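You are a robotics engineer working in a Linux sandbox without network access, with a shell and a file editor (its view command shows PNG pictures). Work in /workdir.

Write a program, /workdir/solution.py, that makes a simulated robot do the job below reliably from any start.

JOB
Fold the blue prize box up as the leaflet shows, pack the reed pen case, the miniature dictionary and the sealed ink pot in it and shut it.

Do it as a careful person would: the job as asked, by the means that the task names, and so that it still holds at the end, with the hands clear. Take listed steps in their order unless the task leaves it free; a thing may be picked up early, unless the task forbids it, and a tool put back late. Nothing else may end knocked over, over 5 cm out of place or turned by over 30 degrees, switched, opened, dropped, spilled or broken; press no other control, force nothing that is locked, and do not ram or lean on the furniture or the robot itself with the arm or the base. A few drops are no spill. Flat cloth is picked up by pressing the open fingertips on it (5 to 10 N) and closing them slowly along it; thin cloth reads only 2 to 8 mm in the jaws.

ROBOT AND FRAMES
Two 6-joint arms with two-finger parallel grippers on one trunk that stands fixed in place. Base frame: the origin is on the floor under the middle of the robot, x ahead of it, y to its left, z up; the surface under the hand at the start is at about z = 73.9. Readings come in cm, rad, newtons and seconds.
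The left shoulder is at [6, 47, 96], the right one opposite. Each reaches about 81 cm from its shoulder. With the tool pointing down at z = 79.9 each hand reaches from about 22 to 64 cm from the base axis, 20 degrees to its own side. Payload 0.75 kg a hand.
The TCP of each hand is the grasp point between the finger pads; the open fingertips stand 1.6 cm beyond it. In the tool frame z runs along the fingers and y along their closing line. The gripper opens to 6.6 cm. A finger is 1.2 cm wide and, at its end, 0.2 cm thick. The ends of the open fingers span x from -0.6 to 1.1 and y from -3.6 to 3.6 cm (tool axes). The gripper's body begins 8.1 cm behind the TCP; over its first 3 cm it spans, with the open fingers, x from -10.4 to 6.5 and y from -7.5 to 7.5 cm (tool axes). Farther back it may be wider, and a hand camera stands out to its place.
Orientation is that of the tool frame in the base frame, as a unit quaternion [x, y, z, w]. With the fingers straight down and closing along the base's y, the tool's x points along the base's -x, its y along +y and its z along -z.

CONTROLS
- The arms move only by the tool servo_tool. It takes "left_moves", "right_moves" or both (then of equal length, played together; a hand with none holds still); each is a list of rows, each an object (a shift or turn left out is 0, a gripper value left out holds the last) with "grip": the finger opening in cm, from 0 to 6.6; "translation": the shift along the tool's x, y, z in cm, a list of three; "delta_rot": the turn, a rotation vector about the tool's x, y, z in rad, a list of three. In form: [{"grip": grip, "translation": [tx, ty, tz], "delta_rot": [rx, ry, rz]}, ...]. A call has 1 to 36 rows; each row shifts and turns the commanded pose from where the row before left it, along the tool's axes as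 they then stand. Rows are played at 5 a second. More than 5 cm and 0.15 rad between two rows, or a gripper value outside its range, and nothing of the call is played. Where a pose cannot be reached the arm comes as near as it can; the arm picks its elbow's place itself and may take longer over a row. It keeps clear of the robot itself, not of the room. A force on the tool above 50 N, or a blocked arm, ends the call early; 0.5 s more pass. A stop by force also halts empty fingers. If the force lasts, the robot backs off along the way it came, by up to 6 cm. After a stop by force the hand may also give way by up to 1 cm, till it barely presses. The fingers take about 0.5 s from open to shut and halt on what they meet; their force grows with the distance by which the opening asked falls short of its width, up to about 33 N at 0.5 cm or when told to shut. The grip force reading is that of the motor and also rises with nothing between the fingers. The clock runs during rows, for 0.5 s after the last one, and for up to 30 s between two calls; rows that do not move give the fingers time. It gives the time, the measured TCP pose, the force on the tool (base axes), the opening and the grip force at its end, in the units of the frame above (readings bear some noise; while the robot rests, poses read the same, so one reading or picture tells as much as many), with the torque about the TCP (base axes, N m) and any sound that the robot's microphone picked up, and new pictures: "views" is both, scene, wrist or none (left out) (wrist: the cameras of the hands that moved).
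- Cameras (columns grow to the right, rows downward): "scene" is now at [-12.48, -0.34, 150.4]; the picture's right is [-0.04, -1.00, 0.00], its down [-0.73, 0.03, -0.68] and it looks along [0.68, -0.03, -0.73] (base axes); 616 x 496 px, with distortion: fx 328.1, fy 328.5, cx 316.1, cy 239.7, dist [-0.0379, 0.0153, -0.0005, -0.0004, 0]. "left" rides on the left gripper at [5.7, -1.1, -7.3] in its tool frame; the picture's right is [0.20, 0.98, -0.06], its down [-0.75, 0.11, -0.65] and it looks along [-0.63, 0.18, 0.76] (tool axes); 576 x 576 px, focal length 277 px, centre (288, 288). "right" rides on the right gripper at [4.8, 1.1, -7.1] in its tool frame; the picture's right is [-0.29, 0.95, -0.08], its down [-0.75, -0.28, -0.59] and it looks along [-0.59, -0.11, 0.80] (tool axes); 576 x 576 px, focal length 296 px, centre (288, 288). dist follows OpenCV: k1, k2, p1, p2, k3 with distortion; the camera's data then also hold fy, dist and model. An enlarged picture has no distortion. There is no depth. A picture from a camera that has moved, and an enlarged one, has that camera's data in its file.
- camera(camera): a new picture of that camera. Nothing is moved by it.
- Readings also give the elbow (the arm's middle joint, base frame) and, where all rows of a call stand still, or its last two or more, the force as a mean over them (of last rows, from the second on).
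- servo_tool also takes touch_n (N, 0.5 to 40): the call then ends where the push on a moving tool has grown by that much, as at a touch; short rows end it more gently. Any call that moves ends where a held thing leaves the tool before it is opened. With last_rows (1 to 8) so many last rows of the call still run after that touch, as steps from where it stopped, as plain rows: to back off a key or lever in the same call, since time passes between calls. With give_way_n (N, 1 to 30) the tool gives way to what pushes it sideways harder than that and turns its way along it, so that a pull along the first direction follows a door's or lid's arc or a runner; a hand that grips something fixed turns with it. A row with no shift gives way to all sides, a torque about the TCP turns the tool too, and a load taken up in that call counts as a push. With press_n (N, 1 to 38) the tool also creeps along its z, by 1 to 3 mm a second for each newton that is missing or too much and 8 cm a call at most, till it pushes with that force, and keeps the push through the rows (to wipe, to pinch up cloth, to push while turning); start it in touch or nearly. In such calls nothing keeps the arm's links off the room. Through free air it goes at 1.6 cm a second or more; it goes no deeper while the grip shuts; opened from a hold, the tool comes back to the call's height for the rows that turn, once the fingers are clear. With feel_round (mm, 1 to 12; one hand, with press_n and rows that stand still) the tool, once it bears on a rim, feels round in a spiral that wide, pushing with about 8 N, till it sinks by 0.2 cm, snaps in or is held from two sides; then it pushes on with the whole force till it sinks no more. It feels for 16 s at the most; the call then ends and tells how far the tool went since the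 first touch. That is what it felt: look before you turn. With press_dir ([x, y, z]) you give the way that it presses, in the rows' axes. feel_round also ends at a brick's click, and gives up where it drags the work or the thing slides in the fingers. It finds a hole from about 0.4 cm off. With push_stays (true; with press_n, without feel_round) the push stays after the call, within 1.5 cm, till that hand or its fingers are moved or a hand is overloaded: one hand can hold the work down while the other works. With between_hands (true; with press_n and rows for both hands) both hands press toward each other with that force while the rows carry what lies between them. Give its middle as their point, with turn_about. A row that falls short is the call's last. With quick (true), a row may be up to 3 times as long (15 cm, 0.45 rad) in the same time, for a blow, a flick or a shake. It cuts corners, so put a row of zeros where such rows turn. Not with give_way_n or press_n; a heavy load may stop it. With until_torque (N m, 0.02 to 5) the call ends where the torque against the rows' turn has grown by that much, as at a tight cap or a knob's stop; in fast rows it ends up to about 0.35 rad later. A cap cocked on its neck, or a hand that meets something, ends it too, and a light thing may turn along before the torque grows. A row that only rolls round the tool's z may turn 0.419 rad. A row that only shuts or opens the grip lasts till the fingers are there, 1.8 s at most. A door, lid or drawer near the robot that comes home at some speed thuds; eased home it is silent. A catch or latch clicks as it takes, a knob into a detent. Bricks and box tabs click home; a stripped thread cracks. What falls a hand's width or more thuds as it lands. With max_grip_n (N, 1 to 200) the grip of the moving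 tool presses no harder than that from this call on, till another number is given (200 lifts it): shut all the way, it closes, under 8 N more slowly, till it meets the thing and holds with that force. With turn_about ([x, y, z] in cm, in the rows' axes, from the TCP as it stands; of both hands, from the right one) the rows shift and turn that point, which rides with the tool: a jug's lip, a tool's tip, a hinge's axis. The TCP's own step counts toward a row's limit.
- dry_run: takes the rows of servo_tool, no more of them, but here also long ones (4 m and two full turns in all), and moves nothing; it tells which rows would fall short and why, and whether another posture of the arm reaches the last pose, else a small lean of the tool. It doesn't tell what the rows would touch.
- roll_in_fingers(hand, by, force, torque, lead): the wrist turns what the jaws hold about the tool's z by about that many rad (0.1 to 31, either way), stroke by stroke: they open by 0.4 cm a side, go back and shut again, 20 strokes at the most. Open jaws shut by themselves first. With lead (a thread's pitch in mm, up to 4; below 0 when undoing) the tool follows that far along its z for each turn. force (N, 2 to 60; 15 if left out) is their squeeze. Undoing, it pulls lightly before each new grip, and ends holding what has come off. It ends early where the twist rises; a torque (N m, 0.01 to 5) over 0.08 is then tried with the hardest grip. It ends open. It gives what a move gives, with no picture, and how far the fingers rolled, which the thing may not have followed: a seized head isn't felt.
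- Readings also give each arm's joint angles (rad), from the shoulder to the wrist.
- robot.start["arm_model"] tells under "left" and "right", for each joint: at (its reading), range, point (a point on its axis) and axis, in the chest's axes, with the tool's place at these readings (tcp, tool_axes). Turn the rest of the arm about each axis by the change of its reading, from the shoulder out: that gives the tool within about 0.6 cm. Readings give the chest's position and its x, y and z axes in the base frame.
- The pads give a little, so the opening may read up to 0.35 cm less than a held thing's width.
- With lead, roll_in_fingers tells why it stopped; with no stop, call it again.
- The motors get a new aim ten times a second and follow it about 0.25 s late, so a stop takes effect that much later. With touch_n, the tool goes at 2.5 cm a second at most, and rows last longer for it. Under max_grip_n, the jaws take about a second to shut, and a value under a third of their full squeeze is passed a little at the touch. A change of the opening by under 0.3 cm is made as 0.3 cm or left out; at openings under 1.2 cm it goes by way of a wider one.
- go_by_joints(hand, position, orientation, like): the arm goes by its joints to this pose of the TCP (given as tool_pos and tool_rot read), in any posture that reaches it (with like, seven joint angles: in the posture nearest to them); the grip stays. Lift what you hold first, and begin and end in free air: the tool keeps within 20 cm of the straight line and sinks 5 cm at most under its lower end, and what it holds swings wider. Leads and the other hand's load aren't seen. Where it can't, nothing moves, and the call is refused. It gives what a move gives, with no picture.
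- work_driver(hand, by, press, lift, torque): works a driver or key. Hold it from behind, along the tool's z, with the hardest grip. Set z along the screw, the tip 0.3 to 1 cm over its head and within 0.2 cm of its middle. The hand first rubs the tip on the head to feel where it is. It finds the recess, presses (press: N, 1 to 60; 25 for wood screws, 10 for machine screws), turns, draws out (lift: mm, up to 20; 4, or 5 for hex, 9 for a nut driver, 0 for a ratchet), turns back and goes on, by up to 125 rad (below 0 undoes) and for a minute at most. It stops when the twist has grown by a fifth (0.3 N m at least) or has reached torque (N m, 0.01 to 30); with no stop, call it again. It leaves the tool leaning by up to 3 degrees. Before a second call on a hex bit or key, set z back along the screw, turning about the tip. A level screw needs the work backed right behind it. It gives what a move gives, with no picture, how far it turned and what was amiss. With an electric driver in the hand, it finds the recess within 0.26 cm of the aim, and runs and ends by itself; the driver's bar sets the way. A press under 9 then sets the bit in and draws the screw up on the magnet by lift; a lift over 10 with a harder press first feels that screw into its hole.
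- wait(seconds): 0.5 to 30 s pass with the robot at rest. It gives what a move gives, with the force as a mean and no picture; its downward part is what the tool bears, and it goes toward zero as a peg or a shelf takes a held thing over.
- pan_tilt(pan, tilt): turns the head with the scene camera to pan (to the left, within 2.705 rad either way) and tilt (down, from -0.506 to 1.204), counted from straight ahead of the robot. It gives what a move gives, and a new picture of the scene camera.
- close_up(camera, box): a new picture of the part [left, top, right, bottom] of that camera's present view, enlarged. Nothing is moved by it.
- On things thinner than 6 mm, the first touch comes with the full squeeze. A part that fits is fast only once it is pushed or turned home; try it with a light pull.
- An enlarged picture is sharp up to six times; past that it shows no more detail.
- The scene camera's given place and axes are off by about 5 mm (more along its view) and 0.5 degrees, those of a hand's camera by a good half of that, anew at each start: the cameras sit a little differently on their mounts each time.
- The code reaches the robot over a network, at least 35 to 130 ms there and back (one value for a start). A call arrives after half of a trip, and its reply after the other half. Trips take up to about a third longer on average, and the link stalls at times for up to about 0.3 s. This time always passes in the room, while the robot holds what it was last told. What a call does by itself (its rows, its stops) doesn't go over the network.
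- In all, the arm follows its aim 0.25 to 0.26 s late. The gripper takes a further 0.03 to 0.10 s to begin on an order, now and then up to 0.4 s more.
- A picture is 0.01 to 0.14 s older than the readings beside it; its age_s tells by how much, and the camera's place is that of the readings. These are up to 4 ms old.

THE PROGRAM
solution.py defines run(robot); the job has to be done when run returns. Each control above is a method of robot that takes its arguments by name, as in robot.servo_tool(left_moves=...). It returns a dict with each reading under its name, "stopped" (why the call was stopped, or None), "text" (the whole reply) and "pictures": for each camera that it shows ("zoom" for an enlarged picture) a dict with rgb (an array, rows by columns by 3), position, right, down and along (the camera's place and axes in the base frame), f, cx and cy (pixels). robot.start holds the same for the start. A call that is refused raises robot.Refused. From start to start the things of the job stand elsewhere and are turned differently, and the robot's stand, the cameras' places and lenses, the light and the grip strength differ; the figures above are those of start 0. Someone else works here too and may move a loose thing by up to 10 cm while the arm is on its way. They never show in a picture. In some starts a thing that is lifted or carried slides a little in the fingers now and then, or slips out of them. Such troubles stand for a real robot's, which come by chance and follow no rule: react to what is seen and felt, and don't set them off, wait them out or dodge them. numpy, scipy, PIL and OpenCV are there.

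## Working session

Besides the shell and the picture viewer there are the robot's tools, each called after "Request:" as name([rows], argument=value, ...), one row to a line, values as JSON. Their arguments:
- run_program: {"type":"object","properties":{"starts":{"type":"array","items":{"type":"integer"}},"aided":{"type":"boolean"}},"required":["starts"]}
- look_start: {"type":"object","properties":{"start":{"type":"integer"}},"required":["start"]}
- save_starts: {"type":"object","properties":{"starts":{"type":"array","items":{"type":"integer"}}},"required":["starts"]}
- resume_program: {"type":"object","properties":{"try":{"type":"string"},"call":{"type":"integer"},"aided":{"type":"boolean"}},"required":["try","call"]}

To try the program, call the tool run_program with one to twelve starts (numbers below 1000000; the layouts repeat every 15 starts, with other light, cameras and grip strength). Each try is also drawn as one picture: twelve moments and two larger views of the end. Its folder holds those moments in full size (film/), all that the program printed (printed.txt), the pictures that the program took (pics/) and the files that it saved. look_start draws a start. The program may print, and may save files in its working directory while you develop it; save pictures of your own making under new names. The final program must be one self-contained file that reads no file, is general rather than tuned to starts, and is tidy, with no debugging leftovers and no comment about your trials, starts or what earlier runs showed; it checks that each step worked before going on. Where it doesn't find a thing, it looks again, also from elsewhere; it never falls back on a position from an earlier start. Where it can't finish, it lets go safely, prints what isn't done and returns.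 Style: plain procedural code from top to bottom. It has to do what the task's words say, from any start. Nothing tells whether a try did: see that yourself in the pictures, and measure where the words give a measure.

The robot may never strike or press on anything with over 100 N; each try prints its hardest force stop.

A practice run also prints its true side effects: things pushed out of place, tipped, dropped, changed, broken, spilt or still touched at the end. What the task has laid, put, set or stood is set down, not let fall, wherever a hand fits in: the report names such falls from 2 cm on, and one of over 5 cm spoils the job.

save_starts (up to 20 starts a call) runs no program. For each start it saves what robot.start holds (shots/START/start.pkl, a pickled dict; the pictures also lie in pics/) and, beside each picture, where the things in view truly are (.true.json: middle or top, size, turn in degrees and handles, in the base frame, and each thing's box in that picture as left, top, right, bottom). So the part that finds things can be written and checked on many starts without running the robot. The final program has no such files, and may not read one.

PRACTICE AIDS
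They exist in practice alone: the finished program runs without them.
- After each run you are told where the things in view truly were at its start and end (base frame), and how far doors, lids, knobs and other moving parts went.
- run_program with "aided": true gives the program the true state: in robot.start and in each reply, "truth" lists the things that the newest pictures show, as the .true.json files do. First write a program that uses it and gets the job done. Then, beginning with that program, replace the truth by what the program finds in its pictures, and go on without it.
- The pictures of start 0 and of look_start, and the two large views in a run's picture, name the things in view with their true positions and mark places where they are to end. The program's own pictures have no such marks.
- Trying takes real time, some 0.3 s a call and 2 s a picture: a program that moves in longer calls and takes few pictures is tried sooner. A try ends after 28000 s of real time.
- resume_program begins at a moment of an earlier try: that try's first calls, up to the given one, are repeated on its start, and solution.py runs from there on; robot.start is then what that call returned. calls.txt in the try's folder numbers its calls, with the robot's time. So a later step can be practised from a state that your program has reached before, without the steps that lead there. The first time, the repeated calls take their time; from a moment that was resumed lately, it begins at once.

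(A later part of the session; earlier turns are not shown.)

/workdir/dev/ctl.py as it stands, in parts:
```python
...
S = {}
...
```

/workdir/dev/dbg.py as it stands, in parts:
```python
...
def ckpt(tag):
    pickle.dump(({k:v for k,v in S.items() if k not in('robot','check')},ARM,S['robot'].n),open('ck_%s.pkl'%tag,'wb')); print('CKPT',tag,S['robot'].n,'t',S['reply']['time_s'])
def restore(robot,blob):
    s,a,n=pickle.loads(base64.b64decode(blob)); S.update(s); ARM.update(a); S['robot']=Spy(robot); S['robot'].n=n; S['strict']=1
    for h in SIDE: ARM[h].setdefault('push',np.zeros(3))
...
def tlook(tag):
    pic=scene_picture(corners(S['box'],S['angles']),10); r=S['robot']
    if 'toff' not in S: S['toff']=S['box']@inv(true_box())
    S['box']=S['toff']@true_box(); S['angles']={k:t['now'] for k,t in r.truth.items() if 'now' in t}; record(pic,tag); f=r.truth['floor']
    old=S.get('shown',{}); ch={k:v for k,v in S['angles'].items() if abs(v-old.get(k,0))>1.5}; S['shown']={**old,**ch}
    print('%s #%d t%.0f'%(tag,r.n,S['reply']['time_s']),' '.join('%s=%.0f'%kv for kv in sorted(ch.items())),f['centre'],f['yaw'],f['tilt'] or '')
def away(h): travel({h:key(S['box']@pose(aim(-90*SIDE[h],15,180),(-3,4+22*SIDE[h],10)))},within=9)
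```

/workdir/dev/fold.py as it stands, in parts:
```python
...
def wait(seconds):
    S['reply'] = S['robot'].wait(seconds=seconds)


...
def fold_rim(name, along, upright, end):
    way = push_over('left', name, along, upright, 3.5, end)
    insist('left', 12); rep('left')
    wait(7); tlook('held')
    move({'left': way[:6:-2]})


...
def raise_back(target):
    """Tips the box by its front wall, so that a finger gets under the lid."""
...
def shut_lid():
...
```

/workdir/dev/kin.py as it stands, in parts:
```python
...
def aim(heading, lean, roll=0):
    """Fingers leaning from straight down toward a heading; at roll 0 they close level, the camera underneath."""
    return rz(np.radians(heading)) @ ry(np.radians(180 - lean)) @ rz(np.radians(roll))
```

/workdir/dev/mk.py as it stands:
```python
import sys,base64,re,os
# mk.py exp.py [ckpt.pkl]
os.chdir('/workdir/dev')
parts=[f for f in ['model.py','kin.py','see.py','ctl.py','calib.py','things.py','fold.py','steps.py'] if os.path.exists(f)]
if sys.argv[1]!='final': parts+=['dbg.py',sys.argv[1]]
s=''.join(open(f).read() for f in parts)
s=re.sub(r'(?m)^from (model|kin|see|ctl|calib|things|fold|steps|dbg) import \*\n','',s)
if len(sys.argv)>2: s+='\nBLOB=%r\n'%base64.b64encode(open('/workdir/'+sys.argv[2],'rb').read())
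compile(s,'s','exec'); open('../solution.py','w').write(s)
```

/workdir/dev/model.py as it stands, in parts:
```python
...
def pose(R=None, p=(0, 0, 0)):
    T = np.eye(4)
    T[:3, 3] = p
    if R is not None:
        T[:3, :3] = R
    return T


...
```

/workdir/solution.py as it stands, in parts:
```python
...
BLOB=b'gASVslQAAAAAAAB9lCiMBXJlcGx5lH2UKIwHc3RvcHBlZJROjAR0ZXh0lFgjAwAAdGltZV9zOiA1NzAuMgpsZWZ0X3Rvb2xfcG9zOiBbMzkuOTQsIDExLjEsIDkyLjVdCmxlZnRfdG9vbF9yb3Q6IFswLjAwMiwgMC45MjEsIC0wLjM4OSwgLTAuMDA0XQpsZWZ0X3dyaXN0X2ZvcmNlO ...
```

Request:
resume_program(try="038_start0", call=259, aided=true)

```text
start 0: the program ran to its end; ended at 627 s after 22 calls; force stops 0; side effects: none; picture: runs/039_start0/film.png
truly, at the start (base frame, cm): blue prize box middle [42.5, -12.3, 74.0], turned 2.0 degrees; reed pen case middle [42.8, 24.4, 75.0], turned -2.0 degrees; blue prize box inside top [42.5, -12.2, 74.2], turned 2.0 degrees; miniature dictionary middle [56.5, -37.8, 75.1], turned -62.0 degrees; sealed ink pot middle [36.2, -35.0, 75.5], turned -133.0 degrees; blue prize box inner wall middle [43.0, -26.1, 74.0], turned to 0.0 degrees (shut 90.0, open 0.0); blue prize box wall top middle [42.9, -23.6, 74.0], turned to -0.0 degrees (shut 90.0, open 0.0); blue prize box left front ear middle [32.0, -21.7, 74.0], turned to -0.0 degrees (shut 90.0, open 0.0); blue prize box front wall middle [42.8, -21.2, 74.0], turned to -0.0 degrees (shut 90.0, open 0.0); blue prize box left lid wing middle [32.1, 4.7, 74.0], turned to 0.0 degrees (shut 90.0, open 0.0); blue prize box lid middle [41.9, 4.8, 74.0], turned to -0.0 degrees (shut 90.0, open 0.0); blue prize box left back ear middle [31.4, -3.9, 74.0], turned to 0.0 degrees (shut 90.0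, open 0.0); blue prize box back wall middle [42.2, -3.5, 74.0], turned to -0.0 degrees (shut 90.0, open 0.0); blue prize box left side middle [31.7, -12.7, 74.0], turned to 0.0 degrees (shut 90.0, open 0.0); blue prize box lid flap middle [41.7, 12.6, 74.0], turned to 0.0 degrees (shut 90.0, open 0.0); blue prize box right front ear middle [53.6, -21.0, 74.0], turned to -0.0 degrees (shut 90.0, open 0.0)
truly, at the end (base frame, cm): blue prize box middle [40.6, -7.3, 74.0], turned -2.0 degrees; reed pen case middle [42.8, 24.4, 75.0], turned -2.0 degrees; blue prize box inside top [40.6, -7.1, 74.2], turned -2.0 degrees; miniature dictionary middle [56.5, -37.8, 75.1], turned -62.0 degrees; sealed ink pot middle [36.2, -35.0, 75.5], turned -133.0 degrees; blue prize box left front ear middle [34.4, -13.5, 76.2], turned to 89.6 degrees (shut 90.0, open 0.0); blue prize box wall top middle [40.4, -13.7, 78.4], turned to 75.4 degrees (shut 90.0, open 0.0); blue prize box front wall middle [40.4, -14.0, 76.2], turned to 89.5 degrees (shut 90.0, open 0.0); blue prize box inner wall middle [40.4, -13.3, 76.4], turned to 103.4 degrees (shut 90.0, open 0.0); blue prize box left side middle [31.9, -7.0, 76.2], turned to 89.1 degrees (shut 90.0, open 0.0); blue prize box lid middle [40.9, 1.3, 83.5], turned to 45.9 degrees (shut 90.0, open 0.0); blue prize box left lid wing middle [32.5, -0.1, 83.6], turned to 85.6 degrees (shut 90.0, open 0.0); blue prize box lid flap middle [40.8, -1.2, 89.4], turned to 88.0 degrees (shut 90.0, open 0.0); blue prize box back wall middle [40.9, 0.7, 75.7], turned to 51.3 degrees (shut 90.0, open 0.0); blue prize box left back ear middle [34.6, -0.6, 76.2], turned to 86.1 degrees (shut 90.0, open 0.0); blue prize box right lid wing middle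 [49.1, -0.6, 83.6], turned to 87.9 degrees (shut 90.0, open 0.0)
truly, parts that move: blue prize box inner wall turns from 90 (shut) to 0 (open) degrees: 0 at the start, 0 to 104.6 on the way, 103.4 at the end; blue prize box wall top turns from 90 (shut) to 0 (open) degrees: -0 at the start, -0 to 77.3 on the way, 75.4 at the end; blue prize box left front ear turns from 90 (shut) to 0 (open) degrees: -0 at the start, -0 to 89.6 on the way, 89.6 at the end; blue prize box front wall turns from 90 (shut) to 0 (open) degrees: -0 at the start, -0 to 90.6 on the way, 89.5 at the end; blue prize box left lid wing turns from 90 (shut) to 0 (open) degrees: 0 at the start, 0 to 87 on the way, 85.6 at the end; blue prize box lid turns from 90 (shut) to 0 (open) degrees: -0 at the start, -0 to 78.6 on the way, 45.9 at the end; blue prize box left back ear turns from 90 (shut) to 0 (open) degrees: 0 at the start, 0 to 90.1 on the way, 86.1 at the end; blue prize box back wall turns from 90 (shut) to 0 (open) degrees: -0 at the start, -1.5 to 90.6 on the way, 51.3 at the end
   CHECK 265 {'hands': -0.3}
    left goal [ 0.    0.52 11.81] at [ 0.33  0.78 12.03] F [-6.4, 9.7, 2.0] w 0.0
half #267 t591 back=91 far_be=90 lid=38 near_be=90 [39.3, -9.8, 74.0] -2.0 
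let go #269 t594  [39.4, -9.9, 74.0] -2.0 
    left goal [-0.29 -1.73  8.79] at [-0.04 -1.75  8.91] F [-8.6, 11.2, 2.1] w 0.0
wings #271 t596 lid=62 [39.3, -9.9, 74.0] -2.0 
    left goal [-0.18 -2.63  6.16] at [ 0.35 -2.77  7.19] F [-7.6, 11.5, 7.3] w 0.0
flap #273 t598 lid=73 [39.6, -10.2, 74.0] -2.0 
   CHECK 274 {'left reach': -0.3}
    left goal [-0.49 -2.97  4.45] at [ 0.28 -3.03  7.09] F [-5.1, 10.5, 19.8] w 0.0
down #275 t601 back=85 flap=89 lid=79 [39.8, -11.1, 74.0] -2.0 
free #278 t612 back=83 lid=67 [39.0, -10.8, 74.0] -2.0 
end #281 t627 back=51 lid=46 near_be=86 [40.6, -7.3, 74.0] -2.0
```

```bash
cd /workdir; cat > dev/e12.py <<'E'
def run(robot):
    restore(robot,BLOB)
    for name,along,up,end in (('far_wing',19.5,aim(-90,18,180),156),('near_wing',19.5,aim(-90,18,180),156),('flap',0,aim(-90,15,-90),174)):
        fold_rim(name,along,up,end); tlook('free')
    away('right'); away('left'); tlook('rims'); ckpt('h')
    raise_back(pose(None,(40,-8,S['box'][2,3]))); away('right'); tlook('back'); ckpt('i')
    shut_lid(); away('left'); wait(10); tlook('end')
E
python3 dev/mk.py e12.py runs/037_start0/ck_g.pkl
```

```text
(no output)
```

Request:
resume_program(try="037_start0", call=208, aided=true)

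```text
start 0: the program ran to its end; ended at 626 s after 71 calls; force stops 0; side effects: none; picture: runs/040_start0/film.png
truly, at the start (base frame, cm): blue prize box middle [42.5, -12.3, 74.0], turned 2.0 degrees; reed pen case middle [42.8, 24.4, 75.0], turned -2.0 degrees; blue prize box inside top [42.5, -12.2, 74.2], turned 2.0 degrees; miniature dictionary middle [56.5, -37.8, 75.1], turned -62.0 degrees; sealed ink pot middle [36.2, -35.0, 75.5], turned -133.0 degrees; blue prize box inner wall middle [43.0, -26.1, 74.0], turned to 0.0 degrees (shut 90.0, open 0.0); blue prize box wall top middle [42.9, -23.6, 74.0], turned to -0.0 degrees (shut 90.0, open 0.0); blue prize box left front ear middle [32.0, -21.7, 74.0], turned to -0.0 degrees (shut 90.0, open 0.0); blue prize box front wall middle [42.8, -21.2, 74.0], turned to -0.0 degrees (shut 90.0, open 0.0); blue prize box left lid wing middle [32.1, 4.7, 74.0], turned to 0.0 degrees (shut 90.0, open 0.0); blue prize box lid middle [41.9, 4.8, 74.0], turned to -0.0 degrees (shut 90.0, open 0.0); blue prize box left back ear middle [31.4, -3.9, 74.0], turned to 0.0 degrees (shut 90.0, open 0.0); blue prize box back wall middle [42.2, -3.5, 74.0], turned to -0.0 degrees (shut 90.0, open 0.0); blue prize box left side middle [31.7, -12.7, 74.0], turned to 0.0 degrees (shut 90.0, open 0.0); blue prize box lid flap middle [41.7, 12.6, 74.0], turned to 0.0 degrees (shut 90.0, open 0.0); blue prize box right front ear middle [53.6, -21.0, 74.0], turned to -0.0 degrees (shut 90.0, open 0.0)
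truly, at the end (base frame, cm): blue prize box middle [39.6, -10.0, 74.0], turned -2.0 degrees; reed pen case middle [42.8, 24.4, 75.0], turned -2.0 degrees; blue prize box inside top [39.6, -9.8, 74.2], turned -2.0 degrees; miniature dictionary middle [56.5, -37.8, 75.1], turned -62.0 degrees; sealed ink pot middle [36.2, -35.0, 75.5], turned -133.0 degrees; blue prize box left front ear middle [33.4, -16.1, 76.2], turned to 89.6 degrees (shut 90.0, open 0.0); blue prize box wall top middle [39.4, -16.3, 78.4], turned to 75.9 degrees (shut 90.0, open 0.0); blue prize box left side middle [30.9, -9.7, 76.2], turned to 89.5 degrees (shut 90.0, open 0.0); blue prize box inner wall middle [39.4, -16.0, 76.4], turned to 102.9 degrees (shut 90.0, open 0.0); blue prize box front wall middle [39.3, -16.7, 76.2], turned to 89.5 degrees (shut 90.0, open 0.0); blue prize box left lid wing middle [31.6, -4.0, 83.0], turned to 89.4 degrees (shut 90.0, open 0.0); blue prize box lid flap middle [39.7, -6.1, 88.2], turned to 102.7 degrees (shut 90.0, open 0.0); blue prize box left back ear middle [33.6, -3.3, 76.2], turned to 86.5 degrees (shut 90.0, open 0.0); blue prize box lid middle [39.8, -2.7, 83.3], turned to 56.3 degrees (shut 90.0, open 0.0); blue prize box right front ear middle [45.3, -16.5, 76.2], turned to 89.6 degrees (shut 90.0, open 0.0); blue prize box back wall middle [39.8, -2.0, 75.7], turned to 52.5 degrees (shut 90.0, open 0.0)
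truly, parts that move: blue prize box inner wall turns from 90 (shut) to 0 (open) degrees: 0 at the start, 0 to 114.9 on the way, 102.9 at the end; blue prize box wall top turns from 90 (shut) to 0 (open) degrees: -0 at the start, -0 to 80.3 on the way, 75.9 at the end; blue prize box left front ear turns from 90 (shut) to 0 (open) degrees: -0 at the start, -0 to 92.1 on the way, 89.6 at the end; blue prize box front wall turns from 90 (shut) to 0 (open) degrees: -0 at the start, -0 to 90.7 on the way, 89.5 at the end; blue prize box left lid wing turns from 90 (shut) to 0 (open) degrees: 0 at the start, 0 to 150.6 on the way, 89.4 at the end; blue prize box lid turns from 90 (shut) to 0 (open) degrees: -0 at the start, -0 to 93.3 on the way, 56.3 at the end; blue prize box left back ear turns from 90 (shut) to 0 (open) degrees: 0 at the start, 0 to 90.1 on the way, 86.5 at the end; blue prize box back wall turns from 90 (shut) to 0 (open) degrees: -0 at the start, -0.1 to 90.6 on the way, 52.5 at the end
    left goal [ 2.98 19.5   1.32] at [ 3.83 19.36  2.35] F [5.1, -0.4, 8.5] w 6.59
    left goal [ 2.98 19.5   1.32] at [ 2.95 19.41  1.49] F [6.8, -6.8, 0.2] w 6.59
held #218 t476 far_wing=148 [41.0, -12.7, 74.0] -1.0 
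free #220 t478 far_wing=85 [41.0, -12.7, 74.0] -1.0 
    left goal [-2.98 19.5   1.32] at [-3.07 19.2   1.62] F [-7.3, 5.0, 6.2] w 6.59
    left goal [-2.98 19.5   1.32] at [-2.99 19.38  1.43] F [-0.4, -4.2, 6.7] w 6.59
held #228 t497 near_wing=151 [41.1, -12.9, 74.0] -2.0 
free #230 t499 near_wing=90 [41.1, -12.9, 74.0] -2.0 
   CHECK 232 {'hands': -0.2}
    left goal [-0.   17.98  1.53] at [ 0.36 17.99  1.91] F [-2.6, 4.7, 6.1] w 6.59
    left goal [-0.   17.98  1.53] at [ 0.01 18.01  1.5 ] F [0.7, 2.9, 10.9] w 6.59
held #237 t518 flap=172 [41.0, -13.0, 74.0] -2.0 
free #239 t520 flap=103 [41.0, -13.0, 74.0] -2.0 
rims #242 t527  [40.5, -13.5, 74.0] -2.0 
CKPT h 242 t 527.4
tipped #246 t537 inner=103 top=77 [39.1, -8.3, 75.4] -1.0 9
under #251 t547 lid=4 [39.2, -8.7, 74.0] -1.0 
    left goal [-0.02  2.43 16.41] at [ 0.02  2.84 16.23] F [-5.6, 7.6, 1.0] w 6.59
held #254 t561 lid=9 [39.2, -8.7, 74.0] -1.0 
back #259 t571 back=45 lid=0 [39.3, -8.7, 74.0] -2.0 
CKPT i 259 t 570.7
   CHECK 263 {'hands': -0.3}
    left goal [-0.    0.52 11.81] at [ 0.13  0.92 11.66] F [-5.9, 9.7, 1.2] w 0.0
half #265 t590 back=91 lid=38 near_be=90 [39.4, -8.7, 74.0] -2.0 
let go #267 t592 far_be=90 lid=36 [39.5, -9.2, 74.0] -2.0 
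    left goal [-0.22 -1.33  8.79] at [-0.1  -1.07  8.84] F [-7.4, 10.0, 2.8] w 0.0
wings #269 t595 lid=60 [39.5, -9.3, 74.0] -2.0 
    left goal [-0.22 -2.13  6.16] at [-0.05 -1.98  6.08] F [-5.5, 6.8, 3.1] w 0.0
flap #271 t597 far_wing=87 lid=79 [39.6, -9.2, 74.0] -1.0 
    left goal [-0.33 -2.86  4.45] at [-0.24 -2.43  3.89] F [9.2, -11.6, 14.7] w 0.0
down #273 t600 lid=93 [39.5, -9.4, 74.0] -2.0 
free #276 t612 back=82 lid=66 [39.2, -10.2, 74.0] -1.0 
end #279 t626 back=52 lid=56 near_be=86 [39.6, -10.0, 74.0] -2.0
```

```bash
cd /workdir && ls dev && wc -l dev/*.py && ls runs | tail -8
```

```text
base0.py
build.sh
cal.pkl
cal1.py
cal2.py
calib.py
ctl.py
dbg.py
e1.py
e10.py
e11.py
e12.py
e2.py
e3.py
e4.py
e5.py
e6.py
e7.py
e8.py
e9.py
e_cal.py
fake.py
fing.py
fold.py
geo1.py
geo2.py
kin.py
mk.py
model.py
model_old.py
see.py
sheet.py
t.py
tv.py
   42 dev/base0.py
   27 dev/cal1.py
   20 dev/cal2.py
  139 dev/calib.py
  153 dev/ctl.py
  102 dev/dbg.py
   10 dev/e1.py
    3 dev/e10.py
    9 dev/e11.py
    7 dev/e12.py
   23 dev/e2.py
   13 dev/e3.py
   10 dev/e4.py
   12 dev/e5.py
   22 dev/e6.py
   26 dev/e7.py
   16 dev/e8.py
    9 dev/e9.py
   21 dev/e_cal.py
   22 dev/fake.py
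   42 dev/fing.py
  240 dev/fold.py
   31 dev/geo1.py
   17 dev/geo2.py
   84 dev/kin.py
    9 dev/mk.py
  157 dev/model.py
   93 dev/model_old.py
  207 dev/see.py
   12 dev/sheet.py
   13 dev/t.py
   12 dev/tv.py
 1603 total
033_start0
034_start0
035_start0
036_start0
037_start0
038_start0
039_start0
040_start0
```

```bash
cd /workdir && cat dev/model.py dev/kin.py dev/ctl.py
```

```text
import re

import cv2
import numpy as np
from scipy.optimize import least_squares
from scipy.spatial.transform import Rotation as Rot

X, Y, Z = np.eye(3)


# ---------------------------------------------------------------- poses

def rotm(w):
    return cv2.Rodrigues(np.asarray(w, float))[0]


def rotv(R):
    return Rot.from_matrix(R).as_rotvec()


def rz(a):
    c, s = np.cos(a), np.sin(a)
    return np.array([[c, -s, 0], [s, c, 0], [0, 0, 1.]])


def ry(a):
    c, s = np.cos(a), np.sin(a)
    return np.array([[c, 0, s], [0, 1., 0], [-s, 0, c]])


def pose(R=None, p=(0, 0, 0)):
    T = np.eye(4)
    T[:3, 3] = p
    if R is not None:
        T[:3, :3] = R
    return T


def inv(T):
    return pose(T[:3, :3].T, -T[:3, :3].T @ T[:3, 3])


def apply(T, P):
    return np.asarray(P, float) @ T[:3, :3].T + T[:3, 3]


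def nudge(x):
    return pose(rotm(x[3:6]), x[:3])


def gap(A, B):
    return np.r_[A[:3, 3] - B[:3, 3], rotv(A[:3, :3] @ B[:3, :3].T)]


def unit(v):
    return v / (np.linalg.norm(v, axis=-1, keepdims=True) + 1e-12)


def yaw_of(T):
    return np.degrees(np.arctan2(T[1, 0], T[0, 0]))


def sin(deg):
    return np.sin(np.radians(deg))


def cos(deg):
    return np.cos(np.radians(deg))


# ---------------------------------------------------------------- the box
# Box frame: origin in the middle of the floor's card, x to the far side, y to the lid, z up.

HALF = 0.15


def mirrored(half):
    return half + [(-u, v) for u, v in half[::-1]]


def make_panels():
    """name: (parent, point of the crease, direction of the crease, outline on the flat blank)"""
    panels = {
        'floor': (None, None, None, mirrored([(8.65, -6.65), (8.65, 6.65)])),
        'front': ('floor', (0, -6.65), (-1, 0), mirrored([(8.79, -10.97), (8.79, -6.65)])),
        'top': ('front', (0, -10.97), (-1, 0), mirrored([(8.39, -11.64), (8.39, -10.97)])),
        'inner': ('top', (0, -11.64), (-1, 0), mirrored([(8.07, -15.76), (8.39, -11.64)])),
        'back': ('floor', (0, 6.65), (1, 0), mirrored([(8.66, 6.65), (8.66, 10.95)])),
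        'lid': ('back', (0, 10.95), (1, 0), mirrored([(8.3, 10.95), (8.3, 23.25)])),
        'flap': ('lid', (0, 23.25), (1, 0), mirrored([(7.77, 23.25), (6.56, 26.78)]))}
    for s, side in ((1, 'far'), (-1, 'near')):
        for name, parent, point, axis, outline in (
                (side, 'floor', (s * 8.65, 0), (0, -s), [(8.65, -6.33), (12.97, -6.33), (12.97, 6.33), (8.65, 6.33)]),
                (side + '_fe', side, (0, -6.33), (-1, 0),
                 [(9.0, -11.92), (11.78, -11.92), (12.78, -9.93), (12.78, -6.33), (9.0, -6.33)]),
                (side + '_be', side, (0, 6.33), (1, 0),
                 [(9.0, 6.33), (12.78, 6.33), (12.78, 9.37), (11.78, 11.37), (9.0, 11.37)]),
                (side + '_wing', 'lid', (s * 8.22, 0), (0, -s),
                 [(8.22, 11.6), (9.0, 11.8), (9.72, 12.35), (10.7, 13.52), (11.72, 15.45), (11.72, 21.27), (8.22, 22.66)])):
            panels[name] = (parent, point, axis, [(s * u, v) for u, v in outline][::s])
    return panels


PANELS = make_panels()
NAMES = list(PANELS)
HINGES = NAMES[1:]


def prism(outline, low, high):
    """Planes (n, d) with n.p + d <= 0 inside; the two faces come first."""
    a = np.array(outline, float)
    e = np.roll(a, -1, 0) - a
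    n = unit(np.c_[e[:, 1], -e[:, 0]])
    planes = np.r_[[[0, 0, 1, -high], [0, 0, -1, low]], np.c_[n, 0 * a[:, 0], -(n * a).sum(1)]]
    return np.r_[planes, np.repeat(planes[-1:], 10 - len(planes), 0)]


SOLIDS = np.array([prism(PANELS[n][3], -HALF, HALF) for n in NAMES])


def make_rims(step=0.4):
    """Points along the cut edges on both faces: panel index, place, direction."""
    rows = []
    for i, name in enumerate(NAMES):
        outline = np.c_[PANELS[name][3], np.zeros(len(PANELS[name][3]))]
        for a, b in zip(outline, np.roll(outline, -1, 0)):
            count = int(np.linalg.norm(b - a) / step)
            for t in (np.arange(count) + .5) / max(count, 1):
                p, d = a + t * (b - a), unit(b - a)
                creased = (SOLIDS @ np.r_[p + 0.1 * np.cross(d, Z), 1] <= 0).all(1).any()
                if not creased:
                    tab = 0.41 * (name == 'inner' and 3.05 < abs(p[0]) < 6.45)
                    rows += [np.r_[i, p + [0, -tab, z], d] for z in (HALF, -HALF)]
    rows = np.array(rows)
    return rows[:, 0].astype(int), rows[:, 1:4], rows[:, 4:]


RIM_PANEL, RIM_POINT, RIM_ALONG = make_rims()


def hangs_on(name, hinge):
    return name is not None and (name == hinge or hangs_on(PANELS[name][0], hinge))


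CARRIED = {h: np.array([hangs_on(n, h) for n in NAMES]) for h in NAMES}


def frames(angles):
    """Each panel's move from the flat blank, for crease angles in degrees."""
    F = {'floor': np.eye(4)}
    for name in HINGES:
        parent, point, axis, _ = PANELS[name]
        R, p = rotm(np.radians(angles.get(name, 0)) * np.array([*axis, 0.])), np.array([*point, 0.])
        F[name] = F[parent] @ pose(R, p - R @ p)
    return F


from model import *
# ---------------------------------------------------------------- the arms

SIDE = {'left': 1, 'right': -1}
LOW = np.array([-3.054, -1.815, 0.035, -3.054, -1.833, -3.054])
HIGH = np.array([3.054, 1.222, 3.107, 3.054, 2.199, 3.054])
LINKS = np.array([[0, 0, 0], [5.96, 0, 30], [0, 0, 20], [0, 0, 10], [0, 0, 10.47], [0, 0, 9.5]])
WEIGHTS = np.array([0, 0.078, 0.032, 0.04, 0.04, 0.03])
STIFFNESS = np.array([190, 265, 227, 78, 37, 10.4])
TIP = pose(None, [0.3, 0, 1.78])


def shoulder(h):
    return np.array([6., 47 * SIDE[h], 96])


def chain(h, q):
    """The tool's pose, the joints' axes and points, and gravity's torque on each joint."""
    R, p, axes, points = np.eye(3), shoulder(h), [], []
    for j in range(6):
        pitch = j in (1, 2, 4)
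        axes.append(R[:, 1 if pitch else 2])
        points.append(p)
        R = R @ (ry(q[j]) if pitch else rz(q[j]))
        p = p + R @ LINKS[j]
    axes, points = np.array(axes), np.array(points)
    middles = (points + np.r_[points[1:], [p]]) / 2
    levers = np.array([WEIGHTS[j:] @ (middles[j:] - points[j]) for j in range(6)])
    return pose(R, p), axes, points, axes[:, 1] * levers[:, 0] - axes[:, 0] * levers[:, 1]


def fk(h, q):
    return chain(h, q)[0]


def spare(h, tip):
    """How much farther out the wrist could go for this pose of the fingertips."""
    w = apply(tip, [-0.3, 0, -21.75]) - shoulder(h)
    farthest = 30.1 + np.sqrt(max(900 - (w[2] - 5.4) ** 2, 0)) if w[2] < 5.4 else np.sqrt(60.3 ** 2 - w[2] ** 2)
    return farthest - 0.4 - np.hypot(*w[:2])


def ik(h, T, like=None):
    upper, kink = np.hypot(5.96, 30), np.arctan2(5.96, 30)
    w = apply(T, [0, 0, -19.97]) - shoulder(h)
    bend = np.arccos(np.clip((w @ w - upper ** 2 - 900) / (60 * upper), -1, 1))
    waist = np.arctan2(w[1], w[0])
    lift = np.arctan2(np.hypot(*w[:2]), w[2]) - np.arctan2(30 * np.sin(bend), upper + 30 * np.cos(bend)) - kink
    M = (rz(waist) @ ry(lift + bend + kink)).T @ T[:3, :3]
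    q = np.array([waist, lift, bend + kink, np.arctan2(M[1, 2], M[0, 2]), np.arccos(np.clip(M[2, 2], -1, 1)),
                  np.arctan2(M[2, 1], -M[2, 0])])
    if like is None:
        return q
    ways = [like + (v - like + np.pi) % (2 * np.pi) - np.pi for v in (q, q * [1, 1, 1, 1, -1, 1] + [0, 0, 0, np.pi, 0, np.pi])]
    return min(ways, key=lambda v: abs(v - like).sum())


def joints(reply, h):
    s = -SIDE[h]
    return np.array(reply[h + '_joint angles'])[[0, 1, 3, 4, 5, 6]] * [s, 1, 1, s, 1, s]


def read_tool(reply, h):
    return pose(Rot.from_quat(reply[h + '_tool_rot']).as_matrix(), reply[h + '_tool_pos'])


def joint_errors(h, q, errors):
    """errors: six zero offsets, then the sag of shoulder, elbow and wrist under load, then the last joint's play."""
    load = chain(h, q)[3]
    return errors[:6] + load * errors[[6, 6, 7, 8, 8, 8]] + np.r_[np.zeros(5), errors[9] * np.tanh(10 * fk(h, q)[2, 1])]


def true_tool(reply, h, errors):
    q = joints(reply, h)
    T = fk(h, q + joint_errors(h, q, errors))
    T[:3, 3] += np.array(reply[h + '_tool_pos']) - fk(h, q)[:3, 3]
    return T


def aim(heading, lean, roll=0):
    """Fingers leaning from straight down toward a heading; at roll 0 they close level, the camera underneath."""
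    return rz(np.radians(heading)) @ ry(np.radians(180 - lean)) @ rz(np.radians(roll))


from see import *
# ---------------------------------------------------------------- moving

S = {}
ARM = {}


def begin(robot):
    S.update(robot=robot, reply=robot.start, scene=np.eye(4), card={}, angles={})
    S['lens'] = {k: v for k, v in robot.start['pictures']['scene'].items() if k != 'rgb'}
    for h in SIDE:
        T = read_tool(robot.start, h)
        ARM[h] = dict(errors=np.zeros(10), command=T, goal=T @ TIP, q=joints(robot.start, h), way=np.zeros(6, int),
                      trim=np.zeros(6), grip=robot.start[h + '_width'], views=[], run=np.zeros(6), push=np.zeros(3),
                      lag=np.radians([[0] * 6, [0.17, 0.5, 0.6, 0.17, 0.1, 0.2], [-0.17, -1.3, -0.2, -0.17, -0.3, -0.2]]),
                      mount=inv(T) @ cam_pose(robot.start['pictures'][h]))


def tip_of(h):
    return true_tool(S['reply'], h, ARM[h]['errors']) @ TIP


def width_of(h):
    return S['reply'][h + '_width']


def lag_scale(h, q):
    return np.array([1, np.clip(chain(h, q)[3][1] / 6.5, 0.3, 1.4), 1, 1, 1, 1])


def reachable(h, tip, margin=0.):
    """The same pose, drawn toward the shoulder as far as the arm needs."""
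    inward = unit((shoulder(h) - apply(tip, [-0.3, 0, -21.75])) * [1, 1, 0])
    return pose(None, inward * max(0, margin - spare(h, tip))) @ tip


def key(tip, grip=None, push=(0, 0, 0)):
    """A waypoint: the fingertips' pose, the opening, and the force they are to exert there."""
    return tip, grip, np.array(push, float)


def command_for(h, goal, grip, push):
    """The command for a true pose of the fingertips; it leads each joint by what its friction holds back."""
    arm = ARM[h]
    q = ik(h, reachable(h, goal) @ inv(TIP), arm['q'] + arm['errors'][:6])
    _, axes, points, _ = chain(h, q)
    q += np.cross(axes, goal[:3, 3] - points) @ push / 100 / STIFFNESS - joint_errors(h, q, arm['errors'])
    way = np.where(abs(q - arm['q']) > 3e-4, np.sign(q - arm['q']), arm['way']).astype(int)
    arm['trim'] *= (way == arm['way']) * np.exp(-abs(q - arm['q']) / 0.1)
    arm['run'] = np.where(way == arm['way'], arm['run'], 0) + abs(q - arm['q'])
    arm.update(q=q, way=way, goal=goal, grip=grip, push=push)
    lead = arm['lag'][way, range(6)] * lag_scale(h, q) + arm['trim']
    return fk(h, np.clip(q + lead, LOW + 0.005, HIGH - 0.005)), grip


def between(A, B, t):
    return pose(A[:3, :3] @ rotm(t * rotv(A[:3, :3].T @ B[:3, :3])), A[:3, 3] + t * (B[:3, 3] - A[:3, 3]))


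def shares(spans, step, turn):
    count = max(max(1, np.ceil(np.linalg.norm(d[:3]) / step), np.ceil(np.linalg.norm(d[3:]) / turn)) for d in spans)
    return np.arange(1, count + 1) / count


def row_to(h, T, grip):
    step = inv(ARM[h]['command']) @ T
    ARM[h]['command'] = T
    return {'translation': step[:3, 3].tolist(), 'delta_rot': rotv(step[:3, :3]).tolist(), 'grip': float(grip)}


def send(commands, **options):
    """Plays commands; card that gives way between the jaws reads as a lost hold, which is no reason to stop."""
    moments = list(zip(*commands.values()))
    while moments:
        rows, played = {h: [] for h in commands}, []
        for i, moment in enumerate(moments):
            parts = shares([gap(T, ARM[h]['command']) for h, (T, _) in zip(rows, moment)], 4.9, 0.147)
            if len(played) + len(parts) > 36:
                break
            played += [i + (t == 1) for t in parts]
            for h, (T, grip) in zip(rows, moment):
                start = ARM[h]['command']
                rows[h] += [row_to(h, between(start, T, t), grip) for t in parts]
        S['reply'] = reply = S['robot'].servo_tool(**{h + '_moves': r for h, r in rows.items()}, **options)
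        done = played[-1]
        if reply['stopped'] or 'out of reach' in reply['text']:
            harmless = 'held thing' in reply['text'] and not any(ARM[h].get('load') for h in rows)
            for h in SIDE:
                ARM[h]['command'] = read_tool(reply, h)
                if h not in rows or not harmless:
                    ARM[h].update(goal=tip_of(h), q=joints(reply, h), way=np.zeros(6, int), trim=np.zeros(6), push=np.zeros(3))
            if not harmless:
                return False
            row = re.search(r'row (\d+)', reply['text'])
            done = max(1, played[min(int(row[1]), len(played)) - 1] - 1) if row else done
        moments = moments[done:]
    return True


def move(paths, step=2.5, turn=0.11, within=None, **options):
    """Moves fingertips through poses or waypoints, both hands in time with each other."""
    rows = {h: [] for h in paths}
    for i in range(max(map(len, paths.values()))):
        legs = {}
        for h, path in paths.items():
            point = path[min(i, len(path) - 1)]
            legs[h] = point if isinstance(point, tuple) else key(point)
        parts = shares([gap(leg[0], ARM[h]['goal']) for h, leg in legs.items()], step, turn)
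        for h, (goal, grip, push) in legs.items():
            start, before, grip = ARM[h]['goal'], ARM[h]['push'], ARM[h]['grip'] if grip is None else grip
            rows[h] += [command_for(h, between(start, goal, t), grip, before + t * (push - before)) for t in parts]
    if not send(rows, **options):
        return False
    return within is None or settle(list(paths), within)


def settle(hands, within):
    """In free air: learns the joints' lag and works the rest of the error off."""
    for attempt in range(4):
        rows = {}
        for h in hands:
            arm = ARM[h]
            error = arm['q'] - joints(S['reply'], h)
            if attempt == 0:
                learn = 0.35 * np.clip(error, -0.01, 0.01) * (arm['run'] > 0.03)
                arm['lag'][arm['way'], range(6)] += learn / lag_scale(h, arm['q'])
                arm['trim'] -= learn
            if np.linalg.norm(gap(arm['goal'], tip_of(h))[:3]) > within:
                off = abs(error) * [50, 50, 35, 15, 20, 4] > 0.4 * within
                way = np.where(off, np.sign(error), arm['way']).astype(int)
                arm['trim'] = np.clip(np.where(way == arm['way'], arm['trim'] + 0.9 * error * off, 0), -0.015, 0.015)
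                arm['way'] = way
                rows[h] = [command_for(h, arm['goal'], arm['grip'], arm['push'])]
        if not rows:
            break
        if not send(rows):
            return False
    return True


def insist(h, limit, within=0.15):
    """Against a load: pushes harder, up to a limit, till the fingertips are where they should be."""
    arm = ARM[h]
    for _ in range(3):
        error = gap(arm['goal'], tip_of(h))[:3]
        if np.linalg.norm(error) < within or np.linalg.norm(arm['push']) > limit - 0.1:
            break
        _, axes, points, _ = chain(h, arm['q'])
        J = np.cross(axes, arm['goal'][:3, 3] - points)
        push = arm['push'] + np.linalg.solve(J.T / STIFFNESS @ J / 100, error)
        move({h: [key(arm['goal'], push=push * min(1, limit / np.linalg.norm(push)))]})
```

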